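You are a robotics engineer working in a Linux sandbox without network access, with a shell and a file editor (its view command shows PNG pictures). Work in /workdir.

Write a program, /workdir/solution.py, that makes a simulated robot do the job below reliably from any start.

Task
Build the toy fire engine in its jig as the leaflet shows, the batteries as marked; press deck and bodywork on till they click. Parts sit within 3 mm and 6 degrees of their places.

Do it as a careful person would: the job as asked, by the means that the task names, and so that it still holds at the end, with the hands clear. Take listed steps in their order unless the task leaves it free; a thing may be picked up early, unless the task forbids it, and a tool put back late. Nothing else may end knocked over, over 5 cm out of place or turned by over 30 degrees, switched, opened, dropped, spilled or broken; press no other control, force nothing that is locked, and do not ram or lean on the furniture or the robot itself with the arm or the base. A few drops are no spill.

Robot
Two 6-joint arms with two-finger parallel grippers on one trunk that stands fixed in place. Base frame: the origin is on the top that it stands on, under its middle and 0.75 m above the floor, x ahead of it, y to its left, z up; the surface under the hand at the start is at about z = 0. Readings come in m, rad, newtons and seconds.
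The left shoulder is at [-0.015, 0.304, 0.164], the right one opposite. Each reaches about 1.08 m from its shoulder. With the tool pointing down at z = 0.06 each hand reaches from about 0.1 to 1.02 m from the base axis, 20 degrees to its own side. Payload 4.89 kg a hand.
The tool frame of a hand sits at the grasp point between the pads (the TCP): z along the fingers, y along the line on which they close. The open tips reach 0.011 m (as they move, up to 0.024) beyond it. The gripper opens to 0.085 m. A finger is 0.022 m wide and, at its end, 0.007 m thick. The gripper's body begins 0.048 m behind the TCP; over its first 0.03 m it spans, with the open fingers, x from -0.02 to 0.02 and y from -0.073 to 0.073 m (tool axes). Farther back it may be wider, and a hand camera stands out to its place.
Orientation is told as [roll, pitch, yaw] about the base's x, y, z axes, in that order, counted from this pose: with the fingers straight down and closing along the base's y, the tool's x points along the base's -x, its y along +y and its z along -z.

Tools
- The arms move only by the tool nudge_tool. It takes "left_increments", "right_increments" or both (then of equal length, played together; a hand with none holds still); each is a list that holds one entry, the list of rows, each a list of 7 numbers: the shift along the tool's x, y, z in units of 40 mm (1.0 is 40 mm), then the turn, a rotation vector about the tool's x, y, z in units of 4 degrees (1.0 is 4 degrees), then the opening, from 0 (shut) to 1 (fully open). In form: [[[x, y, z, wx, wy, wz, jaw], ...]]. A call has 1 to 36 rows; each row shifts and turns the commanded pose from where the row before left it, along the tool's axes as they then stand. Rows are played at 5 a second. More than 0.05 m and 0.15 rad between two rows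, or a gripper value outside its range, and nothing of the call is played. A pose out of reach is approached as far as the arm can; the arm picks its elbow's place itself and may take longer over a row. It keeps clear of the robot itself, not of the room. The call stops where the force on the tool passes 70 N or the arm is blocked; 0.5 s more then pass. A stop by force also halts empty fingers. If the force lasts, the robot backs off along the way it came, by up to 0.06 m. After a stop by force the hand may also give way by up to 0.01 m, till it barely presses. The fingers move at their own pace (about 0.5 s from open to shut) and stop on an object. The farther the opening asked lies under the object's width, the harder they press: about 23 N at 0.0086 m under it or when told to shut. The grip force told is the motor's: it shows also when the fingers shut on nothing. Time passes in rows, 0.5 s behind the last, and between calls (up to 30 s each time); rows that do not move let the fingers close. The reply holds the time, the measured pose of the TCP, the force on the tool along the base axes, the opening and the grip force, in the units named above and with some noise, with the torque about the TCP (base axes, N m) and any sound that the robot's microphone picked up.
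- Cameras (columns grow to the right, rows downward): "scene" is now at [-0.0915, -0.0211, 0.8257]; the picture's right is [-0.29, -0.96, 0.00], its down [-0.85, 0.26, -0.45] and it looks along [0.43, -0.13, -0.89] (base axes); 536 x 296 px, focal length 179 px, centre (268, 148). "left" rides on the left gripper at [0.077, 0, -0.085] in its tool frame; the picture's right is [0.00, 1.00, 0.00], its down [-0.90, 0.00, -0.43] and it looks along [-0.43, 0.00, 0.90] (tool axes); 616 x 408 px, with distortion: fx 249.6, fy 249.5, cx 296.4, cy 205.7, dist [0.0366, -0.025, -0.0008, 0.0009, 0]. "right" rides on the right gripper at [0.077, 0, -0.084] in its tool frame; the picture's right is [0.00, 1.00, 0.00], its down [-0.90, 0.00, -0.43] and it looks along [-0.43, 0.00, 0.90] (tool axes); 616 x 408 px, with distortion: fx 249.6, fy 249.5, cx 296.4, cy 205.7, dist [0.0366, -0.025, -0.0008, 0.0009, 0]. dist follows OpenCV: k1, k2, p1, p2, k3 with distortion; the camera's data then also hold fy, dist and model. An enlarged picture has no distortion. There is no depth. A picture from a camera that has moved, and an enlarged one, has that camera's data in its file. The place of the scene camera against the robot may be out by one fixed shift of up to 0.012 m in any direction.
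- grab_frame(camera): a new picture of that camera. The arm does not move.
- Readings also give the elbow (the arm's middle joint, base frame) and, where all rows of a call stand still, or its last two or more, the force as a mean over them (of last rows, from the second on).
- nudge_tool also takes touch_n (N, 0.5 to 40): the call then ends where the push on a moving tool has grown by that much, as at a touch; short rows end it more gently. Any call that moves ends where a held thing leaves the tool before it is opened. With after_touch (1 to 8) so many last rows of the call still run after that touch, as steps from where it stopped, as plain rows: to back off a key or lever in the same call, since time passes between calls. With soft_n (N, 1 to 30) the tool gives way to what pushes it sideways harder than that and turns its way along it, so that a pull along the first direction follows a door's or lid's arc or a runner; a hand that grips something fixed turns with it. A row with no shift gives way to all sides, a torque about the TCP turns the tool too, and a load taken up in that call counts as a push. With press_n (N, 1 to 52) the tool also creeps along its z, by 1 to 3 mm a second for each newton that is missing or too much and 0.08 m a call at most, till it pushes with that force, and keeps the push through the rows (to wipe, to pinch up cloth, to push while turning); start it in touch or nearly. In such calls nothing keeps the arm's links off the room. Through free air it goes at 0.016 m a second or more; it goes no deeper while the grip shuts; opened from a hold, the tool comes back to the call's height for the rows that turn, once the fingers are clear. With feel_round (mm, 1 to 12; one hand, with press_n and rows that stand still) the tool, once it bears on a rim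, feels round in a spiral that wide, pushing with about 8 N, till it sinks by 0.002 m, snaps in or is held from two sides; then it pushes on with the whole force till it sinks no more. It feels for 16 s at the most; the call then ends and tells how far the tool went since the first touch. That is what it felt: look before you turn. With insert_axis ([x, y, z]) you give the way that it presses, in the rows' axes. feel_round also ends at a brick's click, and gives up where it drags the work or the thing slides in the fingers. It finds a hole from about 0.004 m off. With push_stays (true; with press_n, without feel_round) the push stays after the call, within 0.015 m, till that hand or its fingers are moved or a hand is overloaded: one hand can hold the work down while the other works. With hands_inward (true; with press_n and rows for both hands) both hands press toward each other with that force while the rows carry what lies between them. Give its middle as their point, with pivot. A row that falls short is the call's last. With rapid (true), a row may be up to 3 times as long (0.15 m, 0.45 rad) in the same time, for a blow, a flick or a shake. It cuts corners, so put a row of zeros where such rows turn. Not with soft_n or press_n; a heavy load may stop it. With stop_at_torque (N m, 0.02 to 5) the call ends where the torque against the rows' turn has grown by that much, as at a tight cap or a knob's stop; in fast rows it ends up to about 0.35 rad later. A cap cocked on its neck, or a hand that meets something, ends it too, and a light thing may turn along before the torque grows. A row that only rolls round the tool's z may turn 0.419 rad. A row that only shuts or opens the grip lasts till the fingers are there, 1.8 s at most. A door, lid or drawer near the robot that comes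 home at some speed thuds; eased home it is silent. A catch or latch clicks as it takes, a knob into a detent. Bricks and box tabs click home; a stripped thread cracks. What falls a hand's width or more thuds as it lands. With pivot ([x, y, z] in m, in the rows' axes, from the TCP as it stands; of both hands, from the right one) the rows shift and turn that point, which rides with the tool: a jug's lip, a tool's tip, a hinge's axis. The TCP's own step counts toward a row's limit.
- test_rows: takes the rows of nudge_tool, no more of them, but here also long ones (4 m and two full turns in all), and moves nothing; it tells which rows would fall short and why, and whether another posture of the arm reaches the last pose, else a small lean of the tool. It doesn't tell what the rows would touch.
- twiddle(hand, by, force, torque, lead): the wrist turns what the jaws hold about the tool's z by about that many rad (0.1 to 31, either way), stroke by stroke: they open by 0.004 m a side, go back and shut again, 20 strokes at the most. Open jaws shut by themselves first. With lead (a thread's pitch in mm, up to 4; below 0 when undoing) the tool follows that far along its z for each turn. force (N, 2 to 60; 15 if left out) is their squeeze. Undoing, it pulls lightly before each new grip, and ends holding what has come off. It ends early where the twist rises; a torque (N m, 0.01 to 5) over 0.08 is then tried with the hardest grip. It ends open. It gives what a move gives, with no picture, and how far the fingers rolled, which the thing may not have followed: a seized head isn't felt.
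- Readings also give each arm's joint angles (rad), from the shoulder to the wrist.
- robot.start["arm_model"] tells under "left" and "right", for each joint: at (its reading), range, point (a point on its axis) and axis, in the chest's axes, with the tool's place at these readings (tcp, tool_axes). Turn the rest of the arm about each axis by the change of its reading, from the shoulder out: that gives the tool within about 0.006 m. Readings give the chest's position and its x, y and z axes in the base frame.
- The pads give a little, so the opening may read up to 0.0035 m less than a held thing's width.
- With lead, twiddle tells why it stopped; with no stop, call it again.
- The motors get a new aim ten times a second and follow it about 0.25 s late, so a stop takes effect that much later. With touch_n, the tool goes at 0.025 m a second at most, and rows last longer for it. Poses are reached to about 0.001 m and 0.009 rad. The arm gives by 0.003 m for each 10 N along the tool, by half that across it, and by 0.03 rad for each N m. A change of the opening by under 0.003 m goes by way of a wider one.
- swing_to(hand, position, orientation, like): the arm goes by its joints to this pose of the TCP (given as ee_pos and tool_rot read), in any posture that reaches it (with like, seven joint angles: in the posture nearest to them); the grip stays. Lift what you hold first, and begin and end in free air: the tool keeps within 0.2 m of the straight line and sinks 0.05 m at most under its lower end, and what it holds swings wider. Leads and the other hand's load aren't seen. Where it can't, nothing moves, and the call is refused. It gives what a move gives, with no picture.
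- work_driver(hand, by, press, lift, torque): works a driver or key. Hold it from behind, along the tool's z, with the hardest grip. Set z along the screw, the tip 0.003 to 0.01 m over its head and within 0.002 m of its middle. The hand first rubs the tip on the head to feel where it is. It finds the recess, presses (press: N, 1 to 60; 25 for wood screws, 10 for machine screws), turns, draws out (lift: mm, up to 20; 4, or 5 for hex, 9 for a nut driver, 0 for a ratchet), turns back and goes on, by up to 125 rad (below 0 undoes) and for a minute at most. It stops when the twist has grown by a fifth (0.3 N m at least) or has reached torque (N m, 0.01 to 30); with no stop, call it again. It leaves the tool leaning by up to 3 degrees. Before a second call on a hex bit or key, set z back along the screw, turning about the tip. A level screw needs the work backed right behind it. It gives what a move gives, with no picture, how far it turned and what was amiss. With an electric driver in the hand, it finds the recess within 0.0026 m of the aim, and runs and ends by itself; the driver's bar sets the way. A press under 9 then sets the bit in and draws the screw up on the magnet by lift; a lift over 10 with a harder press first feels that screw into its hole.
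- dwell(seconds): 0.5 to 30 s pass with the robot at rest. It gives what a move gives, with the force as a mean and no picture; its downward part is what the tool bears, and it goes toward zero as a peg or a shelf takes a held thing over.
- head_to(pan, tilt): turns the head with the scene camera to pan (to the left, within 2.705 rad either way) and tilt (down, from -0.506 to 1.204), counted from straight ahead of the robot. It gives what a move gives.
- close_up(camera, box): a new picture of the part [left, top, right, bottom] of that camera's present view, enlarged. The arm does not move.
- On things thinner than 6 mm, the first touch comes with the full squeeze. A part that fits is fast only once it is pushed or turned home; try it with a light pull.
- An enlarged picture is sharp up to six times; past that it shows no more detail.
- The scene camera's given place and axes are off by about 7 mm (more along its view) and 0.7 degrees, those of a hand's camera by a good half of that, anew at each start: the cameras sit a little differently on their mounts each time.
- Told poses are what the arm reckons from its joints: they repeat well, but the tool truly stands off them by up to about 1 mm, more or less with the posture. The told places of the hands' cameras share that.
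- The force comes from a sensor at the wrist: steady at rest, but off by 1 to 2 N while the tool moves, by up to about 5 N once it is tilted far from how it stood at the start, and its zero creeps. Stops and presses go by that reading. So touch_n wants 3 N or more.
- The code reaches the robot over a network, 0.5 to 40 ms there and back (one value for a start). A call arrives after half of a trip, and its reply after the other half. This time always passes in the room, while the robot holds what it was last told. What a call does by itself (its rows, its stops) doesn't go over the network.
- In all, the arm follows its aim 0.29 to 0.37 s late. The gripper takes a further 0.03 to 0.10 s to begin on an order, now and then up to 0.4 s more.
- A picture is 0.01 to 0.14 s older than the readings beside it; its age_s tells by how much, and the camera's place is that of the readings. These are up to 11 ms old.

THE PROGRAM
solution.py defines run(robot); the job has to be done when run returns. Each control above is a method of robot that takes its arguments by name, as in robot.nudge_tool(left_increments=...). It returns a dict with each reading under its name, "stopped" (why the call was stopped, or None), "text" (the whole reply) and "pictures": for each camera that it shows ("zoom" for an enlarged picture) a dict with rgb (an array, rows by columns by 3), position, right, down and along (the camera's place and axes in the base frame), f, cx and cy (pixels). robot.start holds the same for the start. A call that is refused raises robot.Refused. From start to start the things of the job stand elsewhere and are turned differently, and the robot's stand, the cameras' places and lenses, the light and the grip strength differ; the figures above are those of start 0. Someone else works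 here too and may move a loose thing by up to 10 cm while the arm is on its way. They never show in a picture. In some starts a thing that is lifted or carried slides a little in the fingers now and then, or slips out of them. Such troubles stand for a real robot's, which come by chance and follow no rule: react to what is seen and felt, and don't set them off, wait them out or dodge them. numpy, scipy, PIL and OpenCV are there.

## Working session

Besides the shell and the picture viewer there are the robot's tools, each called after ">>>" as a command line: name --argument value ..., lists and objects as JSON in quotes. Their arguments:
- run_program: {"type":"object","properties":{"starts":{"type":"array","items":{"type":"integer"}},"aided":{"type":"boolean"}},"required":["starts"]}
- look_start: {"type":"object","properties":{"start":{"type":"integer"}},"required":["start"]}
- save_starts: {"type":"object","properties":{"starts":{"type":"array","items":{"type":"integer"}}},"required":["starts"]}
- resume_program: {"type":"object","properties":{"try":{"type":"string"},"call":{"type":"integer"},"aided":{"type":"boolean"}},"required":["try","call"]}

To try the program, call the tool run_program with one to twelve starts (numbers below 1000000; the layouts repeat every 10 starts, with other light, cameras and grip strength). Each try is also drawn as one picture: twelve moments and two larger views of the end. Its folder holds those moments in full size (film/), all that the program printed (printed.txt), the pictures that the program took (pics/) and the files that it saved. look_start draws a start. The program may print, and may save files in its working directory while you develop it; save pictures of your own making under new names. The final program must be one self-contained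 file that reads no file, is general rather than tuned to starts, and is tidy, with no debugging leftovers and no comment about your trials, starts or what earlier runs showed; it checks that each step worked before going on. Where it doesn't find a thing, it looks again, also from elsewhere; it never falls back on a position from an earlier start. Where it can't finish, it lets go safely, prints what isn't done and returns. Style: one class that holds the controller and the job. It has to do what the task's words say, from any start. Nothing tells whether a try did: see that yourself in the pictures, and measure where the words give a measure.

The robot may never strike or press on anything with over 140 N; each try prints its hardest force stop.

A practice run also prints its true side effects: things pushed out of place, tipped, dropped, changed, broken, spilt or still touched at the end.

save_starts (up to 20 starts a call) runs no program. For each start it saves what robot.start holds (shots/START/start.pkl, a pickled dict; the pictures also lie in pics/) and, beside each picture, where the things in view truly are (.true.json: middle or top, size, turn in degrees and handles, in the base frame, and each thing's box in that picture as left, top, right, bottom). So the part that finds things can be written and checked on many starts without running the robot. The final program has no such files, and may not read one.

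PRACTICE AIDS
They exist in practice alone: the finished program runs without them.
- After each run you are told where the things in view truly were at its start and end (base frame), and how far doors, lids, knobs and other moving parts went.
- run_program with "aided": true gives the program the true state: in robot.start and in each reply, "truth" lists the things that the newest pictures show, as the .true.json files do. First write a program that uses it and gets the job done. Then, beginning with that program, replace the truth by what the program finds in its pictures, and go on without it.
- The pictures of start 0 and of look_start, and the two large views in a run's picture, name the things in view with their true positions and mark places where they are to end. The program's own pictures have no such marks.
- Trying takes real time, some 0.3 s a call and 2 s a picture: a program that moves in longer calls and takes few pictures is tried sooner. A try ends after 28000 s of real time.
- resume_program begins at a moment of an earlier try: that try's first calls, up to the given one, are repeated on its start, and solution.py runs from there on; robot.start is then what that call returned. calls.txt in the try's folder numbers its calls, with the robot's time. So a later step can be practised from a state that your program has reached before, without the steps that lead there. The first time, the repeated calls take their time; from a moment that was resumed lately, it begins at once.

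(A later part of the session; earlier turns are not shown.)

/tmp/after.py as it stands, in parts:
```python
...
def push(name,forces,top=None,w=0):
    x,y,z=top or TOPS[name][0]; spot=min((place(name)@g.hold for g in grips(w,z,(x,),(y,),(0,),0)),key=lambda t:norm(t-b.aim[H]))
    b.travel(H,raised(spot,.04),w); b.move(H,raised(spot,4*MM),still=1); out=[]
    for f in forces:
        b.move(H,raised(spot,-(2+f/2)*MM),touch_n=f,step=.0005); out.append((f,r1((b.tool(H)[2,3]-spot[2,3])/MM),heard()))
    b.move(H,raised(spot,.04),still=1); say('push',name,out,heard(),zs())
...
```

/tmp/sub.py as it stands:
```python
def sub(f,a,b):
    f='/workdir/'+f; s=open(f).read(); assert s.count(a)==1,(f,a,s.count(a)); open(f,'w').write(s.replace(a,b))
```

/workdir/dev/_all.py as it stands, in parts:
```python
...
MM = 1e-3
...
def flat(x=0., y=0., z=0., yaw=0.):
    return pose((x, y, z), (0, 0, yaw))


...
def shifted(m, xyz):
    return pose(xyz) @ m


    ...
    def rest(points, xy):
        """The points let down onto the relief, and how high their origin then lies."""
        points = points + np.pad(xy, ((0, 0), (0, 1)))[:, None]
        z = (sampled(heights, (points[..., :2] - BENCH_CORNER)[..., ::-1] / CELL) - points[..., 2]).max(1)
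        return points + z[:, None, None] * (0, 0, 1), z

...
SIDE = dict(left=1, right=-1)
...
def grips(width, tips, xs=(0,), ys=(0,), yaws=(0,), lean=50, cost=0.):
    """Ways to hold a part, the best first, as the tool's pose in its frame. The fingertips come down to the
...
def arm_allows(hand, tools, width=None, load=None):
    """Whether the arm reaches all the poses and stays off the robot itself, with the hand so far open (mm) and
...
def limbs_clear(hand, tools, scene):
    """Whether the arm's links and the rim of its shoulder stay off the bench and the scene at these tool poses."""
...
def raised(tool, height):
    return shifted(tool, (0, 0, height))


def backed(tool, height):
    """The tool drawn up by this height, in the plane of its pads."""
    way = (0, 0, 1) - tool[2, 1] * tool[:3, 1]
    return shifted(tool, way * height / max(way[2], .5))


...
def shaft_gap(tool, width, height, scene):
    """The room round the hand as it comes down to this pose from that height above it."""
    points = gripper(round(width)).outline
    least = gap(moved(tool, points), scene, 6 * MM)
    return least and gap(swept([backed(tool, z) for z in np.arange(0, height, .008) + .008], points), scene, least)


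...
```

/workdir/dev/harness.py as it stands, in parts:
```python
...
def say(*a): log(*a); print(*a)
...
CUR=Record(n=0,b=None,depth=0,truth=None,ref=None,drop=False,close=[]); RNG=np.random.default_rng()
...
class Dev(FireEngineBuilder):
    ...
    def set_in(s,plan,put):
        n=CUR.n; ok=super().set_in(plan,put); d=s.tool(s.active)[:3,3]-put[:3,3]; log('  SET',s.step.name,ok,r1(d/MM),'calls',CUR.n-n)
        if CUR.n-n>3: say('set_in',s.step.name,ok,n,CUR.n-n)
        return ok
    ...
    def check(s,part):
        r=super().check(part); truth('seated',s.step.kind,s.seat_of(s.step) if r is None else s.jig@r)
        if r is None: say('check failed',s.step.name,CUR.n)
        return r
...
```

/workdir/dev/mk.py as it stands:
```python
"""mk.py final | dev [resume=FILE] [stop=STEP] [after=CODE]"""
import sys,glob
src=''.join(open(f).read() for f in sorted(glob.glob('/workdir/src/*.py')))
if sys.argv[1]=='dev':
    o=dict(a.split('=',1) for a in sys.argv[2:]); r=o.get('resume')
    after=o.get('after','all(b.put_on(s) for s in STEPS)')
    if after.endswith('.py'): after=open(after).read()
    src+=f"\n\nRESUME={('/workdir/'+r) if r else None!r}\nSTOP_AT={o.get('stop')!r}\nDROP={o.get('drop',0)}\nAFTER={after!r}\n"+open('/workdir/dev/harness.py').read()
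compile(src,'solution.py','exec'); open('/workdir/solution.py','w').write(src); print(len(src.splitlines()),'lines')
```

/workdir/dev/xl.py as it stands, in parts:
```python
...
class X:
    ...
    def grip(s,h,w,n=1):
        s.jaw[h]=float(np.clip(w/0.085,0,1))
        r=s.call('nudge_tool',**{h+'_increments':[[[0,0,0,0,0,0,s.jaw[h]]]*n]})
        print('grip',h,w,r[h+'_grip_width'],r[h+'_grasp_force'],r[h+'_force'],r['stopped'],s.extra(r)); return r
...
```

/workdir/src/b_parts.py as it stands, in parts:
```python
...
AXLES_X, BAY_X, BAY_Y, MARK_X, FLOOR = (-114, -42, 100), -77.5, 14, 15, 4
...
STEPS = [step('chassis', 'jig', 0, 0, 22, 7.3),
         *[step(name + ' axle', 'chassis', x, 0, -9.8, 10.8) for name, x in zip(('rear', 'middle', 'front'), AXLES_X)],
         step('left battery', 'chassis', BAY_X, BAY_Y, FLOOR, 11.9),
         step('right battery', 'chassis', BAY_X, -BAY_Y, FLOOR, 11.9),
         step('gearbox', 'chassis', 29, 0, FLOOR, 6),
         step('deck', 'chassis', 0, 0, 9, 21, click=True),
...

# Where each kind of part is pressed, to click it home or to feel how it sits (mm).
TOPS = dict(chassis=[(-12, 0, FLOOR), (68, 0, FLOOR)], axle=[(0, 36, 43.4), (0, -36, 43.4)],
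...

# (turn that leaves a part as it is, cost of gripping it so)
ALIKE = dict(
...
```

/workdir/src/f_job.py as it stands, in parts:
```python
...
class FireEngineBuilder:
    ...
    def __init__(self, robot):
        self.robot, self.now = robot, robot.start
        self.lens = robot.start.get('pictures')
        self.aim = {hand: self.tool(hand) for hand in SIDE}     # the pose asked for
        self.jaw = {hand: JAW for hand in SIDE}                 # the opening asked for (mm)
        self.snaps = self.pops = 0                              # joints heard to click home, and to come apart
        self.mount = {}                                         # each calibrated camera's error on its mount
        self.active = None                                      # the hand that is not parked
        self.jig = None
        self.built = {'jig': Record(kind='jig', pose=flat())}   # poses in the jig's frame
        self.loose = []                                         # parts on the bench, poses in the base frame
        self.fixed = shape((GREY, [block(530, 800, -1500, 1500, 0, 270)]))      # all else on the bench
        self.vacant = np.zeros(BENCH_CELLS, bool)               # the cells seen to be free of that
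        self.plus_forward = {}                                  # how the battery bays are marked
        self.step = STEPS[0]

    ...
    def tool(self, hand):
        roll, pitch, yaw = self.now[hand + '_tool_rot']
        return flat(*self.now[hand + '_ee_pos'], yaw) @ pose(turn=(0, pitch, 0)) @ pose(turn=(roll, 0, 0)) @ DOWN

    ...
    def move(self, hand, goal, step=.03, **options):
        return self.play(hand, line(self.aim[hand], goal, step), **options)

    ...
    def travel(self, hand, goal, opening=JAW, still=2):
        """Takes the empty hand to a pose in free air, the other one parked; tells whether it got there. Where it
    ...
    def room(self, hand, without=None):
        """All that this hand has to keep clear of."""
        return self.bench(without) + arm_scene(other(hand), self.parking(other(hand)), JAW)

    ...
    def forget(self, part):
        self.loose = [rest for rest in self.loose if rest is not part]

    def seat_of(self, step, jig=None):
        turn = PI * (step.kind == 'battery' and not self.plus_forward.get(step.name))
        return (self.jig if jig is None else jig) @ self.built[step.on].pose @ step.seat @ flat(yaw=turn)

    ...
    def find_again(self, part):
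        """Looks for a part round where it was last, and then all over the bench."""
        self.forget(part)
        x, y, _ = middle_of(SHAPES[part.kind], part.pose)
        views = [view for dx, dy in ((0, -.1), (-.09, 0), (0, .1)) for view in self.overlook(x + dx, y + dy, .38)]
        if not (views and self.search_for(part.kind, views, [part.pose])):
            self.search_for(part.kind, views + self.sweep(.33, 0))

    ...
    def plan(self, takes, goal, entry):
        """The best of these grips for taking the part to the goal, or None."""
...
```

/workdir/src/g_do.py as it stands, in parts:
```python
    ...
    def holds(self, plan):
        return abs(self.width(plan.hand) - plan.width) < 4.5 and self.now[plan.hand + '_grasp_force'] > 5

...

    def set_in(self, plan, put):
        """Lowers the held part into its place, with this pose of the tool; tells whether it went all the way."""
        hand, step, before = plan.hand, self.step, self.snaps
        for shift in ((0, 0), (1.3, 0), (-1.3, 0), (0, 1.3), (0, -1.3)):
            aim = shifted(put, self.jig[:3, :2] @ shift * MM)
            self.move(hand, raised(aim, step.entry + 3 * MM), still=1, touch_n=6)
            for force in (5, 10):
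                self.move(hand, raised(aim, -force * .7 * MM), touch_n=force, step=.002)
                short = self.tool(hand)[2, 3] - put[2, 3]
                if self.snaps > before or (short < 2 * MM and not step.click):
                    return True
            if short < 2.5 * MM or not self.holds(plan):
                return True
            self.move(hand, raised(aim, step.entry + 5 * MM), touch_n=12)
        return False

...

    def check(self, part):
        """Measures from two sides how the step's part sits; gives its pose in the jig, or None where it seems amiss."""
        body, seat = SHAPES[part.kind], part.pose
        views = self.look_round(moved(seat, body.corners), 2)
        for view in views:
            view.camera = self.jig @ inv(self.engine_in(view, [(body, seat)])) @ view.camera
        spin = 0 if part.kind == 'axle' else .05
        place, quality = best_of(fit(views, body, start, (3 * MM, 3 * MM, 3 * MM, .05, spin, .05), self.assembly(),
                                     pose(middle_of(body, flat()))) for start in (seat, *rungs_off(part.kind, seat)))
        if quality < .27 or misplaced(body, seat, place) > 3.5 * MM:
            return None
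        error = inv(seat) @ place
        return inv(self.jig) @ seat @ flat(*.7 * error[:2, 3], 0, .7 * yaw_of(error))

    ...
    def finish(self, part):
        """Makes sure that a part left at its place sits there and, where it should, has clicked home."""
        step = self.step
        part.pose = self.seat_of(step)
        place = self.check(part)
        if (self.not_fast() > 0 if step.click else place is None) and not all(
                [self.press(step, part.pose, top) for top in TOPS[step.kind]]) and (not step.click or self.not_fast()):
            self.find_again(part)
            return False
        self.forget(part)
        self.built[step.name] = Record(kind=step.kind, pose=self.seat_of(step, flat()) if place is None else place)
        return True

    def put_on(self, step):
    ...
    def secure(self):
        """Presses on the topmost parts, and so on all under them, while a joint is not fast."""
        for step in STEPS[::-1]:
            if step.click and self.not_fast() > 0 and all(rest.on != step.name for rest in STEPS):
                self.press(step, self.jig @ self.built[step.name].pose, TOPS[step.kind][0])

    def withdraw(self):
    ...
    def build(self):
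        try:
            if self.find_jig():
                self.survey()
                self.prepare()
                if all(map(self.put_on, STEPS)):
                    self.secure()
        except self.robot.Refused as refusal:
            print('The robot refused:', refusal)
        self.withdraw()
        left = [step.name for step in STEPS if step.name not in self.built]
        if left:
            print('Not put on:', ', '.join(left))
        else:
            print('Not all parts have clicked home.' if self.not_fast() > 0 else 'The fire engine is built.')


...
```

```bash
cd /workdir && cp -r src src_bak3 && cat > /tmp/e1.py <<'EOF'
from sub import sub
s=open('/workdir/src/g_do.py').read()
a=s.index('    def set_in(self'); b=s.index('    def check(self')
s=s[:a]+'''    def push(self, hand, step, aim):
        """Pushes the step's part down to this pose of the tool, harder each time, till it clicks or, where it has
        no catch, is there; gives how far above that pose the tool ends. A part with a catch is crept up on, and
        spared hard pushes once it has clicked, since those undo the joint beneath it."""
        before = self.snaps
        self.move(hand, raised(aim, 6 * MM), touch_n=5, step=.002)
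        for force in (3, 5, 7, 11, 17, 26) if step.click else (5, 10):
            self.move(hand, raised(aim, -(2 + force / 2) * MM), touch_n=force, step=.0005 if step.click else .002)
            proud = self.tool(hand)[2, 3] - aim[2, 3]
            if self.snaps > before:
                self.clicked.add(step.name)
                break
            if (force >= 7 and (step.name in self.clicked or abs(proud) > 3 * MM)) if step.click else proud < 2 * MM:
                break
        return proud

    def set_in(self, plan, put):
        """Lowers the held part into its place, with this pose of the tool; tells whether it went all the way."""
        hand, step, before = plan.hand, self.step, self.snaps
        for shift in ((0, 0), (1.3, 0), (-1.3, 0), (0, 1.3), (0, -1.3)):
            aim = shifted(put, self.jig[:3, :2] @ shift * MM)
            self.move(hand, raised(aim, step.entry + 3 * MM), still=1, touch_n=6)
            if self.push(hand, step, aim) < 2.5 * MM or self.snaps > before or not self.holds(plan):
                return True
            self.move(hand, raised(aim, step.entry + 5 * MM), touch_n=12)
        return False

    def not_fast(self):
        """How many of the joints that should have clicked by now have not, or have come apart again."""
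        return sum(step.click for step in STEPS[:STEPS.index(self.step) + 1]) - self.snaps + self.pops

    def press(self, step, seat, top):
        """Presses with the fingertips on one top of a part; tells whether that is down at its full depth."""
        x, y, z, opening = top
        spots = [(grip.cost + .3 * norm(seat @ grip.hold - self.aim[hand]) + 2 * (hand != self.active), hand,
                  seat @ grip.hold) for grip in grips(opening, z, (x,), (y,), (0, 90), 30) for hand in SIDE]
        for _, hand, spot in sorted(spots, key=lambda entry: entry[0]):
            if (arm_allows(hand, [spot], opening) and limbs_clear(hand, [spot], self.room(hand))
                    and shaft_gap(raised(spot, 3 * MM), opening, .04, self.room(hand)) > MM
                    and self.travel(hand, backed(spot, .05), opening)):
                self.move(hand, backed(spot, 15 * MM), touch_n=5)
                proud = self.push(hand, step, spot)
                self.move(hand, backed(spot, .05), still=1)
                return -3 * MM < proud < 1.5 * MM
        return False

'''+s[b:]
open('/workdir/src/g_do.py','w').write(s)
sub('src/g_do.py','''        if (self.not_fast() > 0 if step.click else place is None) and not all(
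                [self.press(step, part.pose, top) for top in TOPS[step.kind]]) and (not step.click or self.not_fast()):
            self.find_again(part)
            return False
        self.forget(part)
        self.built[step.name] = Record(kind=step.kind, pose=self.seat_of(step, flat()) if place is None else place)
        return True
''','''        seen = place is not None and (step.name in self.clicked or not step.click)
        heard = step.click and self.not_fast() <= 0
        if not (seen or heard or all(self.press(step, part.pose, top) for top in TOPS[step.kind])):
            self.find_again(part)
            return False
        self.forget(part)
        self.built[step.name] = Record(kind=step.kind, pose=self.seat_of(step, flat()) if place is None else place)
        self.secure()
        return True
''')
sub('src/g_do.py','''        """Presses on the topmost parts, and so on all under them, while a joint is not fast."""
        for step in STEPS[::-1]:
            if step.click and self.not_fast() > 0 and all(rest.on != step.name for rest in STEPS):
                self.press(step, self.jig @ self.built[step.name].pose, TOPS[step.kind][0])
''','''        """While a joint is not fast, presses on each part with a catch in turn: only a push on the part itself
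        clicks it home."""
        for step in [step for step in STEPS[::-1] if step.click and step.name in self.built] * 2:
            for top in TOPS[step.kind]:
                if self.not_fast() > 0:
                    self.press(step, self.jig @ self.built[step.name].pose, top)
''')
sub('src/g_do.py','''                if all(map(self.put_on, STEPS)):
                    self.secure()
''','''                all(map(self.put_on, STEPS))
''')
sub('src/f_job.py','''        self.mount = {}  ''','''        self.clicked = set()                                    # the parts that have clicked under a push
        self.mount = {}  ''')
s=open('/workdir/src/b_parts.py').read()
a=s.index('# Where each kind of part is pressed'); b=s.index('# (turn that leaves')
s=s[:a]+'''# Where each kind of part is pressed, to click it home or to feel how it sits, and the opening that takes the
# fingers past what it carries (mm).
TOPS = dict(chassis=[(-12, 0, FLOOR, 0), (68, 0, FLOOR, 0)], axle=[(0, 36, 43.4, 0), (0, -36, 43.4, 0)],
            battery=[(-10, 0, 14, 0), (10, 0, 14, 0)], gearbox=[(-40, 0, 21.4, 0), (40, 0, 21.4, 0)],
            deck=[(0, 0, 21, 0), (143, 0, 12, 0)], reel=[(0, 0, 19.6, 0)], seat=[(-7.5, 0, 33, 0)],
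            tank=[(0, 0, 44, 30)], cab=[(-10, 0, 52, 30)], turntable=[(1, 0, 14, 30)], lightbar=[(0, 0, 15.3, 0)],
            ladder=[(-66, 0, 12, 0)])

'''+s[b:]
open('/workdir/src/b_parts.py','w').write(s)
sub('dev/harness.py',"if CUR.n-n>3: say('set_in'","if CUR.n-n>5: say('set_in'")
EOF
PYTHONPATH=/tmp python /tmp/e1.py && python dev/mk.py dev
```

```text
1923 lines
```

>>> run_program --starts '[112,118,115,119,111,113,114,117]' --aided true

```text
start 112: the program ran to its end; ended at 621 s after 454 calls; force stops 0; side effects: none; picture: runs/019_start112/film.png
truly, at the start (base frame, m): chassis middle [0.112, -0.178, 0.015], turned 42.0 degrees; wheel axle middle [0.372, -0.437, 0.022], turned -143.0 degrees; wheel axle middle [0.486, -0.217, 0.022], turned -164.0 degrees; drive gearbox middle [0.419, -0.566, 0.011], turned 105.0 degrees; penlight battery middle [0.468, -0.415, 0.012], turned -8.0 degrees; penlight battery middle [0.462, -0.461, 0.012], turned -8.0 degrees; bench seat middle [0.483, -0.734, 0.017], turned 84.0 degrees; hose reel middle [0.454, -0.314, 0.01], turned -12.0 degrees; hose reel middle [0.487, -0.838, 0.01], turned 109.0 degrees; deck middle [0.107, -0.958, 0.018], turned 85.0 degrees; light bar middle [0.489, -0.621, 0.008], turned 113.0 degrees; tank body middle [0.274, -0.823, 0.029], turned -123.0 degrees; turntable middle [0.353, -0.685, 0.012], turned 16.0 degrees; ladder middle [0.414, -0.833, 0.006], turned -97.0 degrees; battery rest middle [0.465, -0.438, 0.004], turned -98.0 degrees; leaflet middle [0.629, -0.58, 0.133], turned -90.0 degrees
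truly, at the end (base frame, m): chassis middle [0.275, -0.581, 0.037], turned -90.0 degrees; wheel axle middle [0.275, -0.538, 0.034], turned 90.0 degrees; wheel axle middle [0.275, -0.681, 0.034], turned -90.0 degrees; wheel axle middle [0.275, -0.466, 0.034], turned 90.0 degrees; drive gearbox middle [0.275, -0.609, 0.037], turned -90.0 degrees; penlight battery middle [0.29, -0.503, 0.033], turned -90.0 degrees; penlight battery middle [0.261, -0.504, 0.033], turned 90.0 degrees; hose reel middle [0.29, -0.47, 0.062], turned -42.0 degrees; hose reel middle [0.261, -0.47, 0.062], turned 169.0 degrees; deck middle [0.275, -0.584, 0.049], turned -90.0 degrees; cab middle [0.275, -0.68, 0.081], turned -90.0 degrees; light bar middle [0.275, -0.693, 0.112], turned 90.0 degrees; tank body middle [0.275, -0.574, 0.081], turned -90.0 degrees; turntable middle [0.275, -0.524, 0.108], turned -90.0 degrees; ladder middle [0.275, -0.592, 0.116], turned -90.0 degrees; leaflet middle [0.629, -0.58, 0.133], turned -90.0 degrees
found chassis 55 (115.9,-177.3,0.0 y43.9) up [0.0, 0.0, 1.0] err [0.0, -1.0, 0.0] yaw 44.0 tilt 0
carry failed chassis 64 ng left the tool; the commanded pose is 
found axle 150 (144.8,-655.0,0.0 y172.4) up [-0.0, 0.0, 1.0] err [0.0, 0.0, 0.0] yaw 172.0 tilt 1
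carry failed axle 159 ng left the tool; the commanded pose is 
The fire engine is built.
calls 454 t 620.6 wall 633

start 118: the program ran to its end; ended at 694 s after 474 calls; force stops 0; side effects: none; picture: runs/019_start118/film.png
truly, at the start (base frame, m): chassis middle [0.165, 0.004, 0.015], turned 82.0 degrees; wheel axle middle [0.232, 0.224, 0.022], turned -89.0 degrees; wheel axle middle [0.313, -0.027, 0.024], turned 160.0 degrees; wheel axle middle [0.491, 0.124, 0.022], turned -141.0 degrees; drive gearbox middle [0.368, -0.178, 0.011], turned -76.0 degrees; penlight battery middle [0.47, -0.147, 0.012], turned 12.0 degrees; penlight battery middle [0.48, -0.192, 0.012], turned 12.0 degrees; bench seat middle [0.196, -0.243, 0.017], turned 90.0 degrees; hose reel middle [0.43, -0.33, 0.01], turned -117.0 degrees; hose reel middle [0.404, -0.084, 0.01], turned -11.0 degrees; deck middle [0.147, -0.622, 0.018], turned 134.0 degrees; light bar middle [0.355, -0.293, 0.008], turned -44.0 degrees; tank body middle [0.522, -0.508, 0.029], turned 2.0 degrees; turntable middle [0.381, -0.407, 0.012], turned 173.0 degrees; ladder middle [0.113, -0.272, 0.006], turned 112.0 degrees; carton of wheels middle [0.64, 0.14, 0.075], turned -89.0 degrees
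truly, at the end (base frame, m): chassis middle [0.275, -0.28, 0.037], turned -90.0 degrees; wheel axle middle [0.274, -0.166, 0.034], turned -90.0 degrees; wheel axle middle [0.274, -0.38, 0.034], turned -90.0 degrees; wheel axle middle [0.274, -0.238, 0.034], turned -90.0 degrees; drive gearbox middle [0.275, -0.309, 0.037], turned -90.0 degrees; penlight battery middle [0.288, -0.203, 0.033], turned -90.0 degrees; penlight battery middle [0.261, -0.203, 0.033], turned 90.0 degrees; bench seat middle [0.275, -0.369, 0.076], turned -89.0 degrees; hose reel middle [0.288, -0.169, 0.062], turned -86.0 degrees; hose reel middle [0.259, -0.169, 0.062], turned -11.0 degrees; deck middle [0.275, -0.283, 0.049], turned -90.0 degrees; cab middle [0.275, -0.379, 0.081], turned -90.0 degrees; light bar middle [0.275, -0.392, 0.112], turned -89.0 degrees; tank body middle [0.275, -0.273, 0.081], turned -90.0 degrees; turntable middle [0.274, -0.223, 0.108], turned -90.0 degrees; ladder middle [0.113, -0.272, 0.006], turned 112.0 degrees
pick failed ladder 53
slid chassis 67 [0.4, -0.3, -5.3] [-0.0, -2.1, 0.1]
put back deck 227
put back deck 242
slid deck 257 [-1.1, 0.2, -3.6] [-0.0, 4.5, -0.3]
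slid seat 326 [-0.2, -0.0, -10.9] [0.0, 0.1, 0.1]
Not put on: ladder
calls 474 t 694.2 wall 668

start 115: the program ran to its end; ended at 747 s after 543 calls; force stops 0; side effects: none; picture: runs/019_start115/film.png
truly, at the start (base frame, m): chassis middle [0.21, 0.343, 0.015], turned 70.0 degrees; wheel axle middle [0.343, 0.608, 0.024], turned -149.0 degrees; wheel axle middle [0.461, 0.58, 0.022], turned -89.0 degrees; wheel axle middle [0.404, 0.414, 0.024], turned 6.0 degrees; drive gearbox middle [0.349, 0.257, 0.011], turned 109.0 degrees; penlight battery middle [0.433, 0.257, 0.012], turned -5.0 degrees; penlight battery middle [0.429, 0.211, 0.012], turned -5.0 degrees; bench seat middle [0.381, 0.087, 0.017], turned 38.0 degrees; hose reel middle [0.434, 0.013, 0.01], turned -74.0 degrees; hose reel middle [0.202, -0.033, 0.01], turned -51.0 degrees; deck middle [0.129, -0.143, 0.018], turned -93.0 degrees; cab middle [0.293, -0.369, 0.029], turned -83.0 degrees; light bar middle [0.188, 0.176, 0.008], turned 83.0 degrees; tank body middle [0.289, -0.166, 0.029], turned -118.0 degrees; turntable middle [0.51, -0.176, 0.012], turned 180.0 degrees; ladder middle [0.41, -0.137, 0.006], turned -72.0 degrees
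truly, at the end (base frame, m): chassis middle [0.275, 0.12, 0.037], turned -90.0 degrees; wheel axle middle [0.275, 0.161, 0.034], turned 90.0 degrees; wheel axle middle [0.275, 0.02, 0.034], turned -90.0 degrees; wheel axle middle [0.275, 0.234, 0.034], turned 90.0 degrees; drive gearbox middle [0.275, 0.091, 0.037], turned -90.0 degrees; penlight battery middle [0.289, 0.197, 0.033], turned -90.0 degrees; penlight battery middle [0.261, 0.197, 0.033], turned 90.0 degrees; bench seat middle [0.275, 0.032, 0.076], turned -90.0 degrees; hose reel middle [0.289, 0.231, 0.062], turned -59.0 degrees; hose reel middle [0.261, 0.231, 0.062], turned -51.0 degrees; deck middle [0.275, 0.117, 0.049], turned -90.0 degrees; cab middle [0.275, 0.021, 0.081], turned -90.0 degrees; light bar middle [0.275, 0.008, 0.112], turned 90.0 degrees; tank body middle [0.275, 0.127, 0.081], turned -90.0 degrees; turntable middle [0.275, 0.177, 0.108], turned -90.0 degrees; ladder middle [0.275, 0.109, 0.116], turned -90.0 degrees
set_in front axle False 131 25
put back axle 156
check failed gearbox 251
pressed gearbox True 0 -> 0 257
pressed gearbox False 0 -> 0 264
found gearbox 273 (277.2,87.0,31.1 y-89.9) up [0.06, 0.05, 1.0] err [-1.0, 0.0, -1.0] yaw -90.0 tilt 4
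slid left reel 339 [0.8, 0.1, -4.6] [0.0, 0.1, -0.0]
set_in seat True 384 13
found tank 419 (212.6,-163.9,0.0 y-111.0) up [-0.0, 0.0, 1.0] err [-1.0, 1.0, -0.0] yaw -111.0 tilt 0
slid ladder 530 [-1.7, 0.8, -11.0] [-0.1, 8.6, 0.5]
The fire engine is built.
calls 543 t 746.9 wall 739

start 119: the program ran to its end; ended at 101 s after 66 calls; force stops 0; side effects: none; picture: runs/019_start119/film.png
truly, at the start (base frame, m): chassis middle [0.097, -0.224, 0.015], turned -150.0 degrees; wheel axle middle [0.309, -0.107, 0.022], turned 96.0 degrees; wheel axle middle [0.47, -0.197, 0.022], turned 60.0 degrees; wheel axle middle [0.23, -0.313, 0.022], turned -40.0 degrees; drive gearbox middle [0.386, -0.518, 0.011], turned -101.0 degrees; penlight battery middle [0.472, -0.393, 0.012], turned 3.0 degrees; penlight battery middle [0.475, -0.439, 0.012], turned 3.0 degrees; bench seat middle [0.511, -0.29, 0.017], turned 159.0 degrees; hose reel middle [0.345, -0.709, 0.01], turned -9.0 degrees; deck middle [0.255, -0.876, 0.018], turned -89.0 degrees; cab middle [0.447, -0.997, 0.029], turned 155.0 degrees; tank body middle [0.344, -0.863, 0.029], turned -90.0 degrees; turntable middle [0.479, -0.593, 0.012], turned -69.0 degrees; ladder middle [0.483, -0.866, 0.006], turned -145.0 degrees; motor cap middle [0.355, 0.085, 0.008], turned -90.0 degrees; wheel rest middle [0.365, -0.245, 0.005], turned -90.0 degrees
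truly, at the end (base frame, m): chassis middle [0.097, -0.224, 0.015], turned -150.0 degrees; wheel axle middle [0.309, -0.107, 0.022], turned 96.0 degrees; wheel axle middle [0.47, -0.197, 0.022], turned 60.0 degrees; wheel axle middle [0.23, -0.313, 0.022], turned -40.0 degrees; drive gearbox middle [0.386, -0.518, 0.011], turned -101.0 degrees; penlight battery middle [0.472, -0.393, 0.012], turned 3.0 degrees; penlight battery middle [0.475, -0.439, 0.012], turned 3.0 degrees; bench seat middle [0.511, -0.29, 0.017], turned 159.0 degrees; hose reel middle [0.149, -0.598, 0.01], turned -118.0 degrees; hose reel middle [0.345, -0.709, 0.01], turned -9.0 degrees; deck middle [0.255, -0.876, 0.018], turned -89.0 degrees; cab middle [0.447, -0.997, 0.029], turned 155.0 degrees; tank body middle [0.344, -0.863, 0.029], turned -90.0 degrees; turntable middle [0.479, -0.593, 0.012], turned -69.0 degrees; ladder middle [0.483, -0.866, 0.006], turned -145.0 degrees; leaflet middle [0.629, -0.58, 0.133], turned -90.0 degrees
Not put on: chassis, rear axle, middle axle, front axle, left battery, right battery, gearbox, deck, left reel, right reel, seat, tank, cab, turntable, lightbar, ladder
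calls 66 t 100.7 wall 95

start 111: the program ran to its end; ended at 359 s after 208 calls; force stops 0; side effects: none; picture: runs/019_start111/film.png
truly, at the start (base frame, m): chassis middle [0.243, 0.03, 0.015], turned -92.0 degrees; wheel axle middle [0.407, 0.214, 0.022], turned 132.0 degrees; wheel axle middle [0.065, -0.119, 0.022], turned 117.0 degrees; wheel axle middle [0.164, -0.221, 0.022], turned -177.0 degrees; drive gearbox middle [0.365, -0.238, 0.011], turned -97.0 degrees; penlight battery middle [0.439, -0.085, 0.012], turned 2.0 degrees; penlight battery middle [0.441, -0.131, 0.012], turned 2.0 degrees; bench seat middle [0.164, -0.115, 0.017], turned -45.0 degrees; hose reel middle [0.321, -0.098, 0.01], turned -9.0 degrees; hose reel middle [0.342, -0.382, 0.01], turned 64.0 degrees; deck middle [0.171, -0.688, 0.018], turned -48.0 degrees; cab middle [0.353, -0.702, 0.029], turned 52.0 degrees; light bar middle [0.104, -0.288, 0.008], turned 31.0 degrees; tank body middle [0.365, -0.492, 0.029], turned 92.0 degrees; turntable middle [0.404, -0.345, 0.012], turned 131.0 degrees; ladder middle [0.48, -0.621, 0.006], turned -68.0 degrees
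truly, at the end (base frame, m): chassis middle [0.276, -0.281, 0.037], turned -90.0 degrees; wheel axle middle [0.276, -0.167, 0.034], turned 90.0 degrees; wheel axle middle [0.037, -0.068, 0.022], turned -61.0 degrees; wheel axle middle [0.276, -0.239, 0.034], turned -90.0 degrees; drive gearbox middle [0.365, -0.238, 0.011], turned -97.0 degrees; penlight battery middle [0.439, -0.085, 0.012], turned 2.0 degrees; penlight battery middle [0.441, -0.131, 0.012], turned 2.0 degrees; bench seat middle [0.164, -0.115, 0.017], turned -45.0 degrees; hose reel middle [0.321, -0.098, 0.01], turned -9.0 degrees; hose reel middle [0.342, -0.382, 0.01], turned 64.0 degrees; deck middle [0.171, -0.688, 0.018], turned -48.0 degrees; cab middle [0.353, -0.702, 0.029], turned 52.0 degrees; light bar middle [0.12, -0.031, 0.008], turned 30.0 degrees; tank body middle [0.365, -0.492, 0.029], turned 92.0 degrees; turntable middle [0.404, -0.345, 0.012], turned 131.0 degrees; ladder middle [0.48, -0.621, 0.006], turned -68.0 degrees
found axle 103 (99.9,-147.3,0.0 y85.0) up [-0.0, 0.0, 1.0] err [-1.0, -1.0, 0.0] yaw -95.0 tilt 37
found axle 170 (36.7,-68.0,0.0 y119.0) up [0.0, -0.0, 1.0] err [0.0, -0.0, 0.0] yaw -61.0 tilt 148
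relay axle  False 176
survey 176
relay axle  False 191
survey 191
relay axle  False 206
Not put on: front axle, left battery, right battery, gearbox, deck, left reel, right reel, seat, tank, cab, turntable, lightbar, ladder
calls 208 t 358.5 wall 376

start 113: the program ran to its end; ended at 650 s after 486 calls; force stops 0; side effects: none; picture: runs/019_start113/film.png
truly, at the start (base frame, m): chassis middle [0.262, 0.386, 0.015], turned -82.0 degrees; wheel axle middle [0.509, 0.48, 0.022], turned 18.0 degrees; wheel axle middle [0.041, 0.25, 0.022], turned -146.0 degrees; wheel axle middle [0.061, 0.125, 0.022], turned 77.0 degrees; drive gearbox middle [0.376, 0.102, 0.011], turned -89.0 degrees; penlight battery middle [0.463, 0.204, 0.012], turned 8.0 degrees; penlight battery middle [0.47, 0.158, 0.012], turned 8.0 degrees; hose reel middle [0.555, 0.275, 0.01], turned 172.0 degrees; hose reel middle [0.521, -0.338, 0.01], turned 98.0 degrees; deck middle [0.223, -0.346, 0.018], turned -106.0 degrees; cab middle [0.479, -0.456, 0.029], turned -49.0 degrees; light bar middle [0.29, -0.167, 0.008], turned -95.0 degrees; tank body middle [0.428, -0.225, 0.029], turned -79.0 degrees; turntable middle [0.192, -0.033, 0.012], turned -40.0 degrees; ladder middle [0.42, -0.1, 0.006], turned -169.0 degrees; battery rest middle [0.466, 0.181, 0.004], turned -82.0 degrees
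truly, at the end (base frame, m): chassis middle [0.274, 0.019, 0.037], turned -90.0 degrees; wheel axle middle [0.273, 0.061, 0.034], turned -90.0 degrees; wheel axle middle [0.273, -0.081, 0.034], turned -90.0 degrees; wheel axle middle [0.273, 0.134, 0.034], turned 90.0 degrees; hose reel middle [0.456, 0.234, 0.01], turned 172.0 degrees; hose reel middle [0.289, 0.13, 0.062], turned 128.0 degrees; deck middle [0.274, 0.016, 0.049], turned -90.0 degrees; cab middle [0.479, -0.456, 0.029], turned -49.0 degrees; light bar middle [0.29, -0.167, 0.008], turned -95.0 degrees; tank body middle [0.428, -0.225, 0.029], turned -79.0 degrees; turntable middle [0.192, -0.033, 0.012], turned -40.0 degrees; ladder middle [0.42, -0.1, 0.006], turned -169.0 degrees; carton of wheels middle [0.64, 0.44, 0.075], turned -89.0 degrees; motor cap middle [0.355, 0.685, 0.008], turned -90.0 degrees; carton of shafts middle [0.655, 0.66, 0.045], turned -93.0 degrees; wheel rest middle [0.382, 0.377, 0.005], turned -93.0 degrees
pick failed axle 118
pick failed reel 299
found reel 315 (455.3,234.2,0.1 y0.9) up [0.0, -0.0, 1.0] err [1.0, -0.0, 0.0] yaw 172.0 tilt 0
pick failed reel 324
pick failed reel 331
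found reel 347 (455.4,234.4,0.1 y-36.9) up [-0.0, 0.0, 1.0] err [1.0, -0.0, 0.0] yaw 172.0 tilt 0
pick failed reel 356
pick failed reel 363
found reel 379 (455.2,234.4,0.1 y-44.2) up [0.0, 0.0, 1.0] err [1.0, -0.0, 0.0] yaw 172.0 tilt 0
pick failed reel 388
pick failed reel 395
found reel 411 (455.2,234.4,0.1 y-1.1) up [0.0, 0.0, 1.0] err [1.0, -0.0, 0.0] yaw 172.0 tilt 0
pick failed reel 420
pick failed reel 427
found reel 443 (455.2,234.3,0.1 y-0.2) up [0.0, 0.0, 1.0] err [1.0, -0.0, 0.0] yaw 172.0 tilt 0
pick failed reel 452
pick failed reel 459
found reel 475 (455.3,234.4,0.1 y-6.0) up [0.0, 0.0, 1.0] err [1.0, -0.0, 0.0] yaw 172.0 tilt 0
pick failed reel 484
Not put on: right reel, seat, tank, cab, turntable, lightbar, ladder
calls 486 t 649.9 wall 627

start 114: the program ran to its end; ended at 626 s after 440 calls; force stops 0; side effects: none; picture: runs/019_start114/film.png
truly, at the start (base frame, m): chassis middle [0.179, 0.112, 0.015], turned 78.0 degrees; wheel axle middle [0.259, 0.176, 0.022], turned -12.0 degrees; wheel axle middle [0.453, 0.227, 0.022], turned -55.0 degrees; wheel axle middle [0.374, -0.092, 0.022], turned 177.0 degrees; drive gearbox middle [0.16, -0.119, 0.011], turned 85.0 degrees; penlight battery middle [0.46, -0.107, 0.012], turned -6.0 degrees; penlight battery middle [0.455, -0.153, 0.012], turned -6.0 degrees; bench seat middle [0.468, -0.616, 0.017], turned 167.0 degrees; hose reel middle [0.21, -0.262, 0.01], turned -176.0 degrees; hose reel middle [0.46, 0.018, 0.01], turned 165.0 degrees; deck middle [0.354, -0.63, 0.018], turned -84.0 degrees; cab middle [0.413, -0.356, 0.029], turned 37.0 degrees; light bar middle [0.384, -0.273, 0.008], turned -99.0 degrees; tank body middle [0.086, -0.622, 0.029],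 turned 111.0 degrees; turntable middle [0.446, -0.713, 0.012], turned -110.0 degrees; ladder middle [0.488, -0.383, 0.006], turned -90.0 degrees
truly, at the end (base frame, m): chassis middle [0.274, -0.281, 0.037], turned -90.0 degrees; wheel axle middle [0.274, -0.239, 0.034], turned -90.0 degrees; wheel axle middle [0.275, -0.166, 0.034], turned -90.0 degrees; wheel axle middle [0.274, -0.381, 0.034], turned 90.0 degrees; penlight battery middle [0.289, -0.203, 0.033], turned -90.0 degrees; penlight battery middle [0.26, -0.203, 0.033], turned 90.0 degrees; bench seat middle [0.274, -0.369, 0.076], turned -90.0 degrees; hose reel middle [0.26, -0.17, 0.062], turned -176.0 degrees; hose reel middle [0.289, -0.17, 0.062], turned 135.0 degrees; deck middle [0.274, -0.284, 0.049], turned -90.0 degrees; cab middle [0.274, -0.38, 0.081], turned -90.0 degrees; light bar middle [0.274, -0.393, 0.112], turned -91.0 degrees; tank body middle [0.274, -0.274, 0.081], turned -90.0 degrees; turntable middle [0.274, -0.224, 0.108], turned -90.0 degrees; ladder middle [0.274, -0.292, 0.116], turned -90.0 degrees; carton of ladders middle [0.65, -0.72, 0.055], turned -92.0 degrees
check failed gearbox 193
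pressed gearbox True 0 -> 0 199
pressed gearbox True 0 -> 0 205
The fire engine is built.
calls 440 t 626.4 wall 613

start 117: the program ran to its end; ended at 892 s after 561 calls; force stops 0; side effects: none; picture: runs/019_start117/film.png
truly, at the start (base frame, m): chassis middle [0.136, -0.215, 0.015], turned -11.0 degrees; wheel axle middle [0.201, -0.012, 0.022], turned 58.0 degrees; wheel axle middle [0.438, -0.011, 0.022], turned -118.0 degrees; wheel axle middle [0.349, -0.255, 0.024], turned -5.0 degrees; drive gearbox middle [0.478, -0.157, 0.011], turned 119.0 degrees; penlight battery middle [0.43, -0.41, 0.012], turned 24.0 degrees; penlight battery middle [0.449, -0.452, 0.012], turned 24.0 degrees; bench seat middle [0.205, -0.525, 0.017], turned -10.0 degrees; hose reel middle [0.518, -0.729, 0.01], turned 25.0 degrees; hose reel middle [0.208, -0.703, 0.01], turned 167.0 degrees; deck middle [0.092, -0.666, 0.018], turned 103.0 degrees; cab middle [0.395, -0.604, 0.029], turned -176.0 degrees; light bar middle [0.414, -0.33, 0.008], turned -78.0 degrees; tank body middle [0.359, -0.746, 0.029], turned -61.0 degrees; turntable middle [0.46, -0.747, 0.012], turned 69.0 degrees; ladder middle [0.278, -0.912, 0.006], turned -22.0 degrees
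truly, at the end (base frame, m): chassis middle [0.276, -0.48, 0.037], turned -90.0 degrees; wheel axle middle [0.276, -0.438, 0.034], turned -90.0 degrees; wheel axle middle [0.275, -0.58, 0.034], turned 90.0 degrees; wheel axle middle [0.276, -0.366, 0.034], turned -90.0 degrees; drive gearbox middle [0.276, -0.509, 0.037], turned -90.0 degrees; penlight battery middle [0.29, -0.402, 0.033], turned -90.0 degrees; penlight battery middle [0.261, -0.402, 0.033], turned 90.0 degrees; hose reel middle [0.262, -0.369, 0.062], turned 175.0 degrees; hose reel middle [0.291, -0.369, 0.062], turned -132.0 degrees; deck middle [0.276, -0.483, 0.049], turned -90.0 degrees; cab middle [0.275, -0.579, 0.081], turned -90.0 degrees; light bar middle [0.275, -0.592, 0.112], turned -91.0 degrees; tank body middle [0.276, -0.473, 0.081], turned -90.0 degrees; turntable middle [0.276, -0.423, 0.108], turned -90.0 degrees; ladder middle [0.276, -0.491, 0.116], turned -90.0 degrees; leaflet middle [0.609, -0.473, 0.133], turned -92.0 degrees
found battery 218 (501.6,-468.7,0.0 y87.2) up [0.0, 0.0, 1.0] err [-1.0, -0.0, -0.0] yaw 87.0 tilt 10
found battery 258 (503.1,-467.4,0.0 y86.6) up [0.0, 0.0, 1.0] err [-0.0, 0.0, -0.0] yaw 87.0 tilt 24
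relay battery  False 272
survey 272
set_in ladder True 544 7
The fire engine is built.
calls 561 t 891.7 wall 855
```

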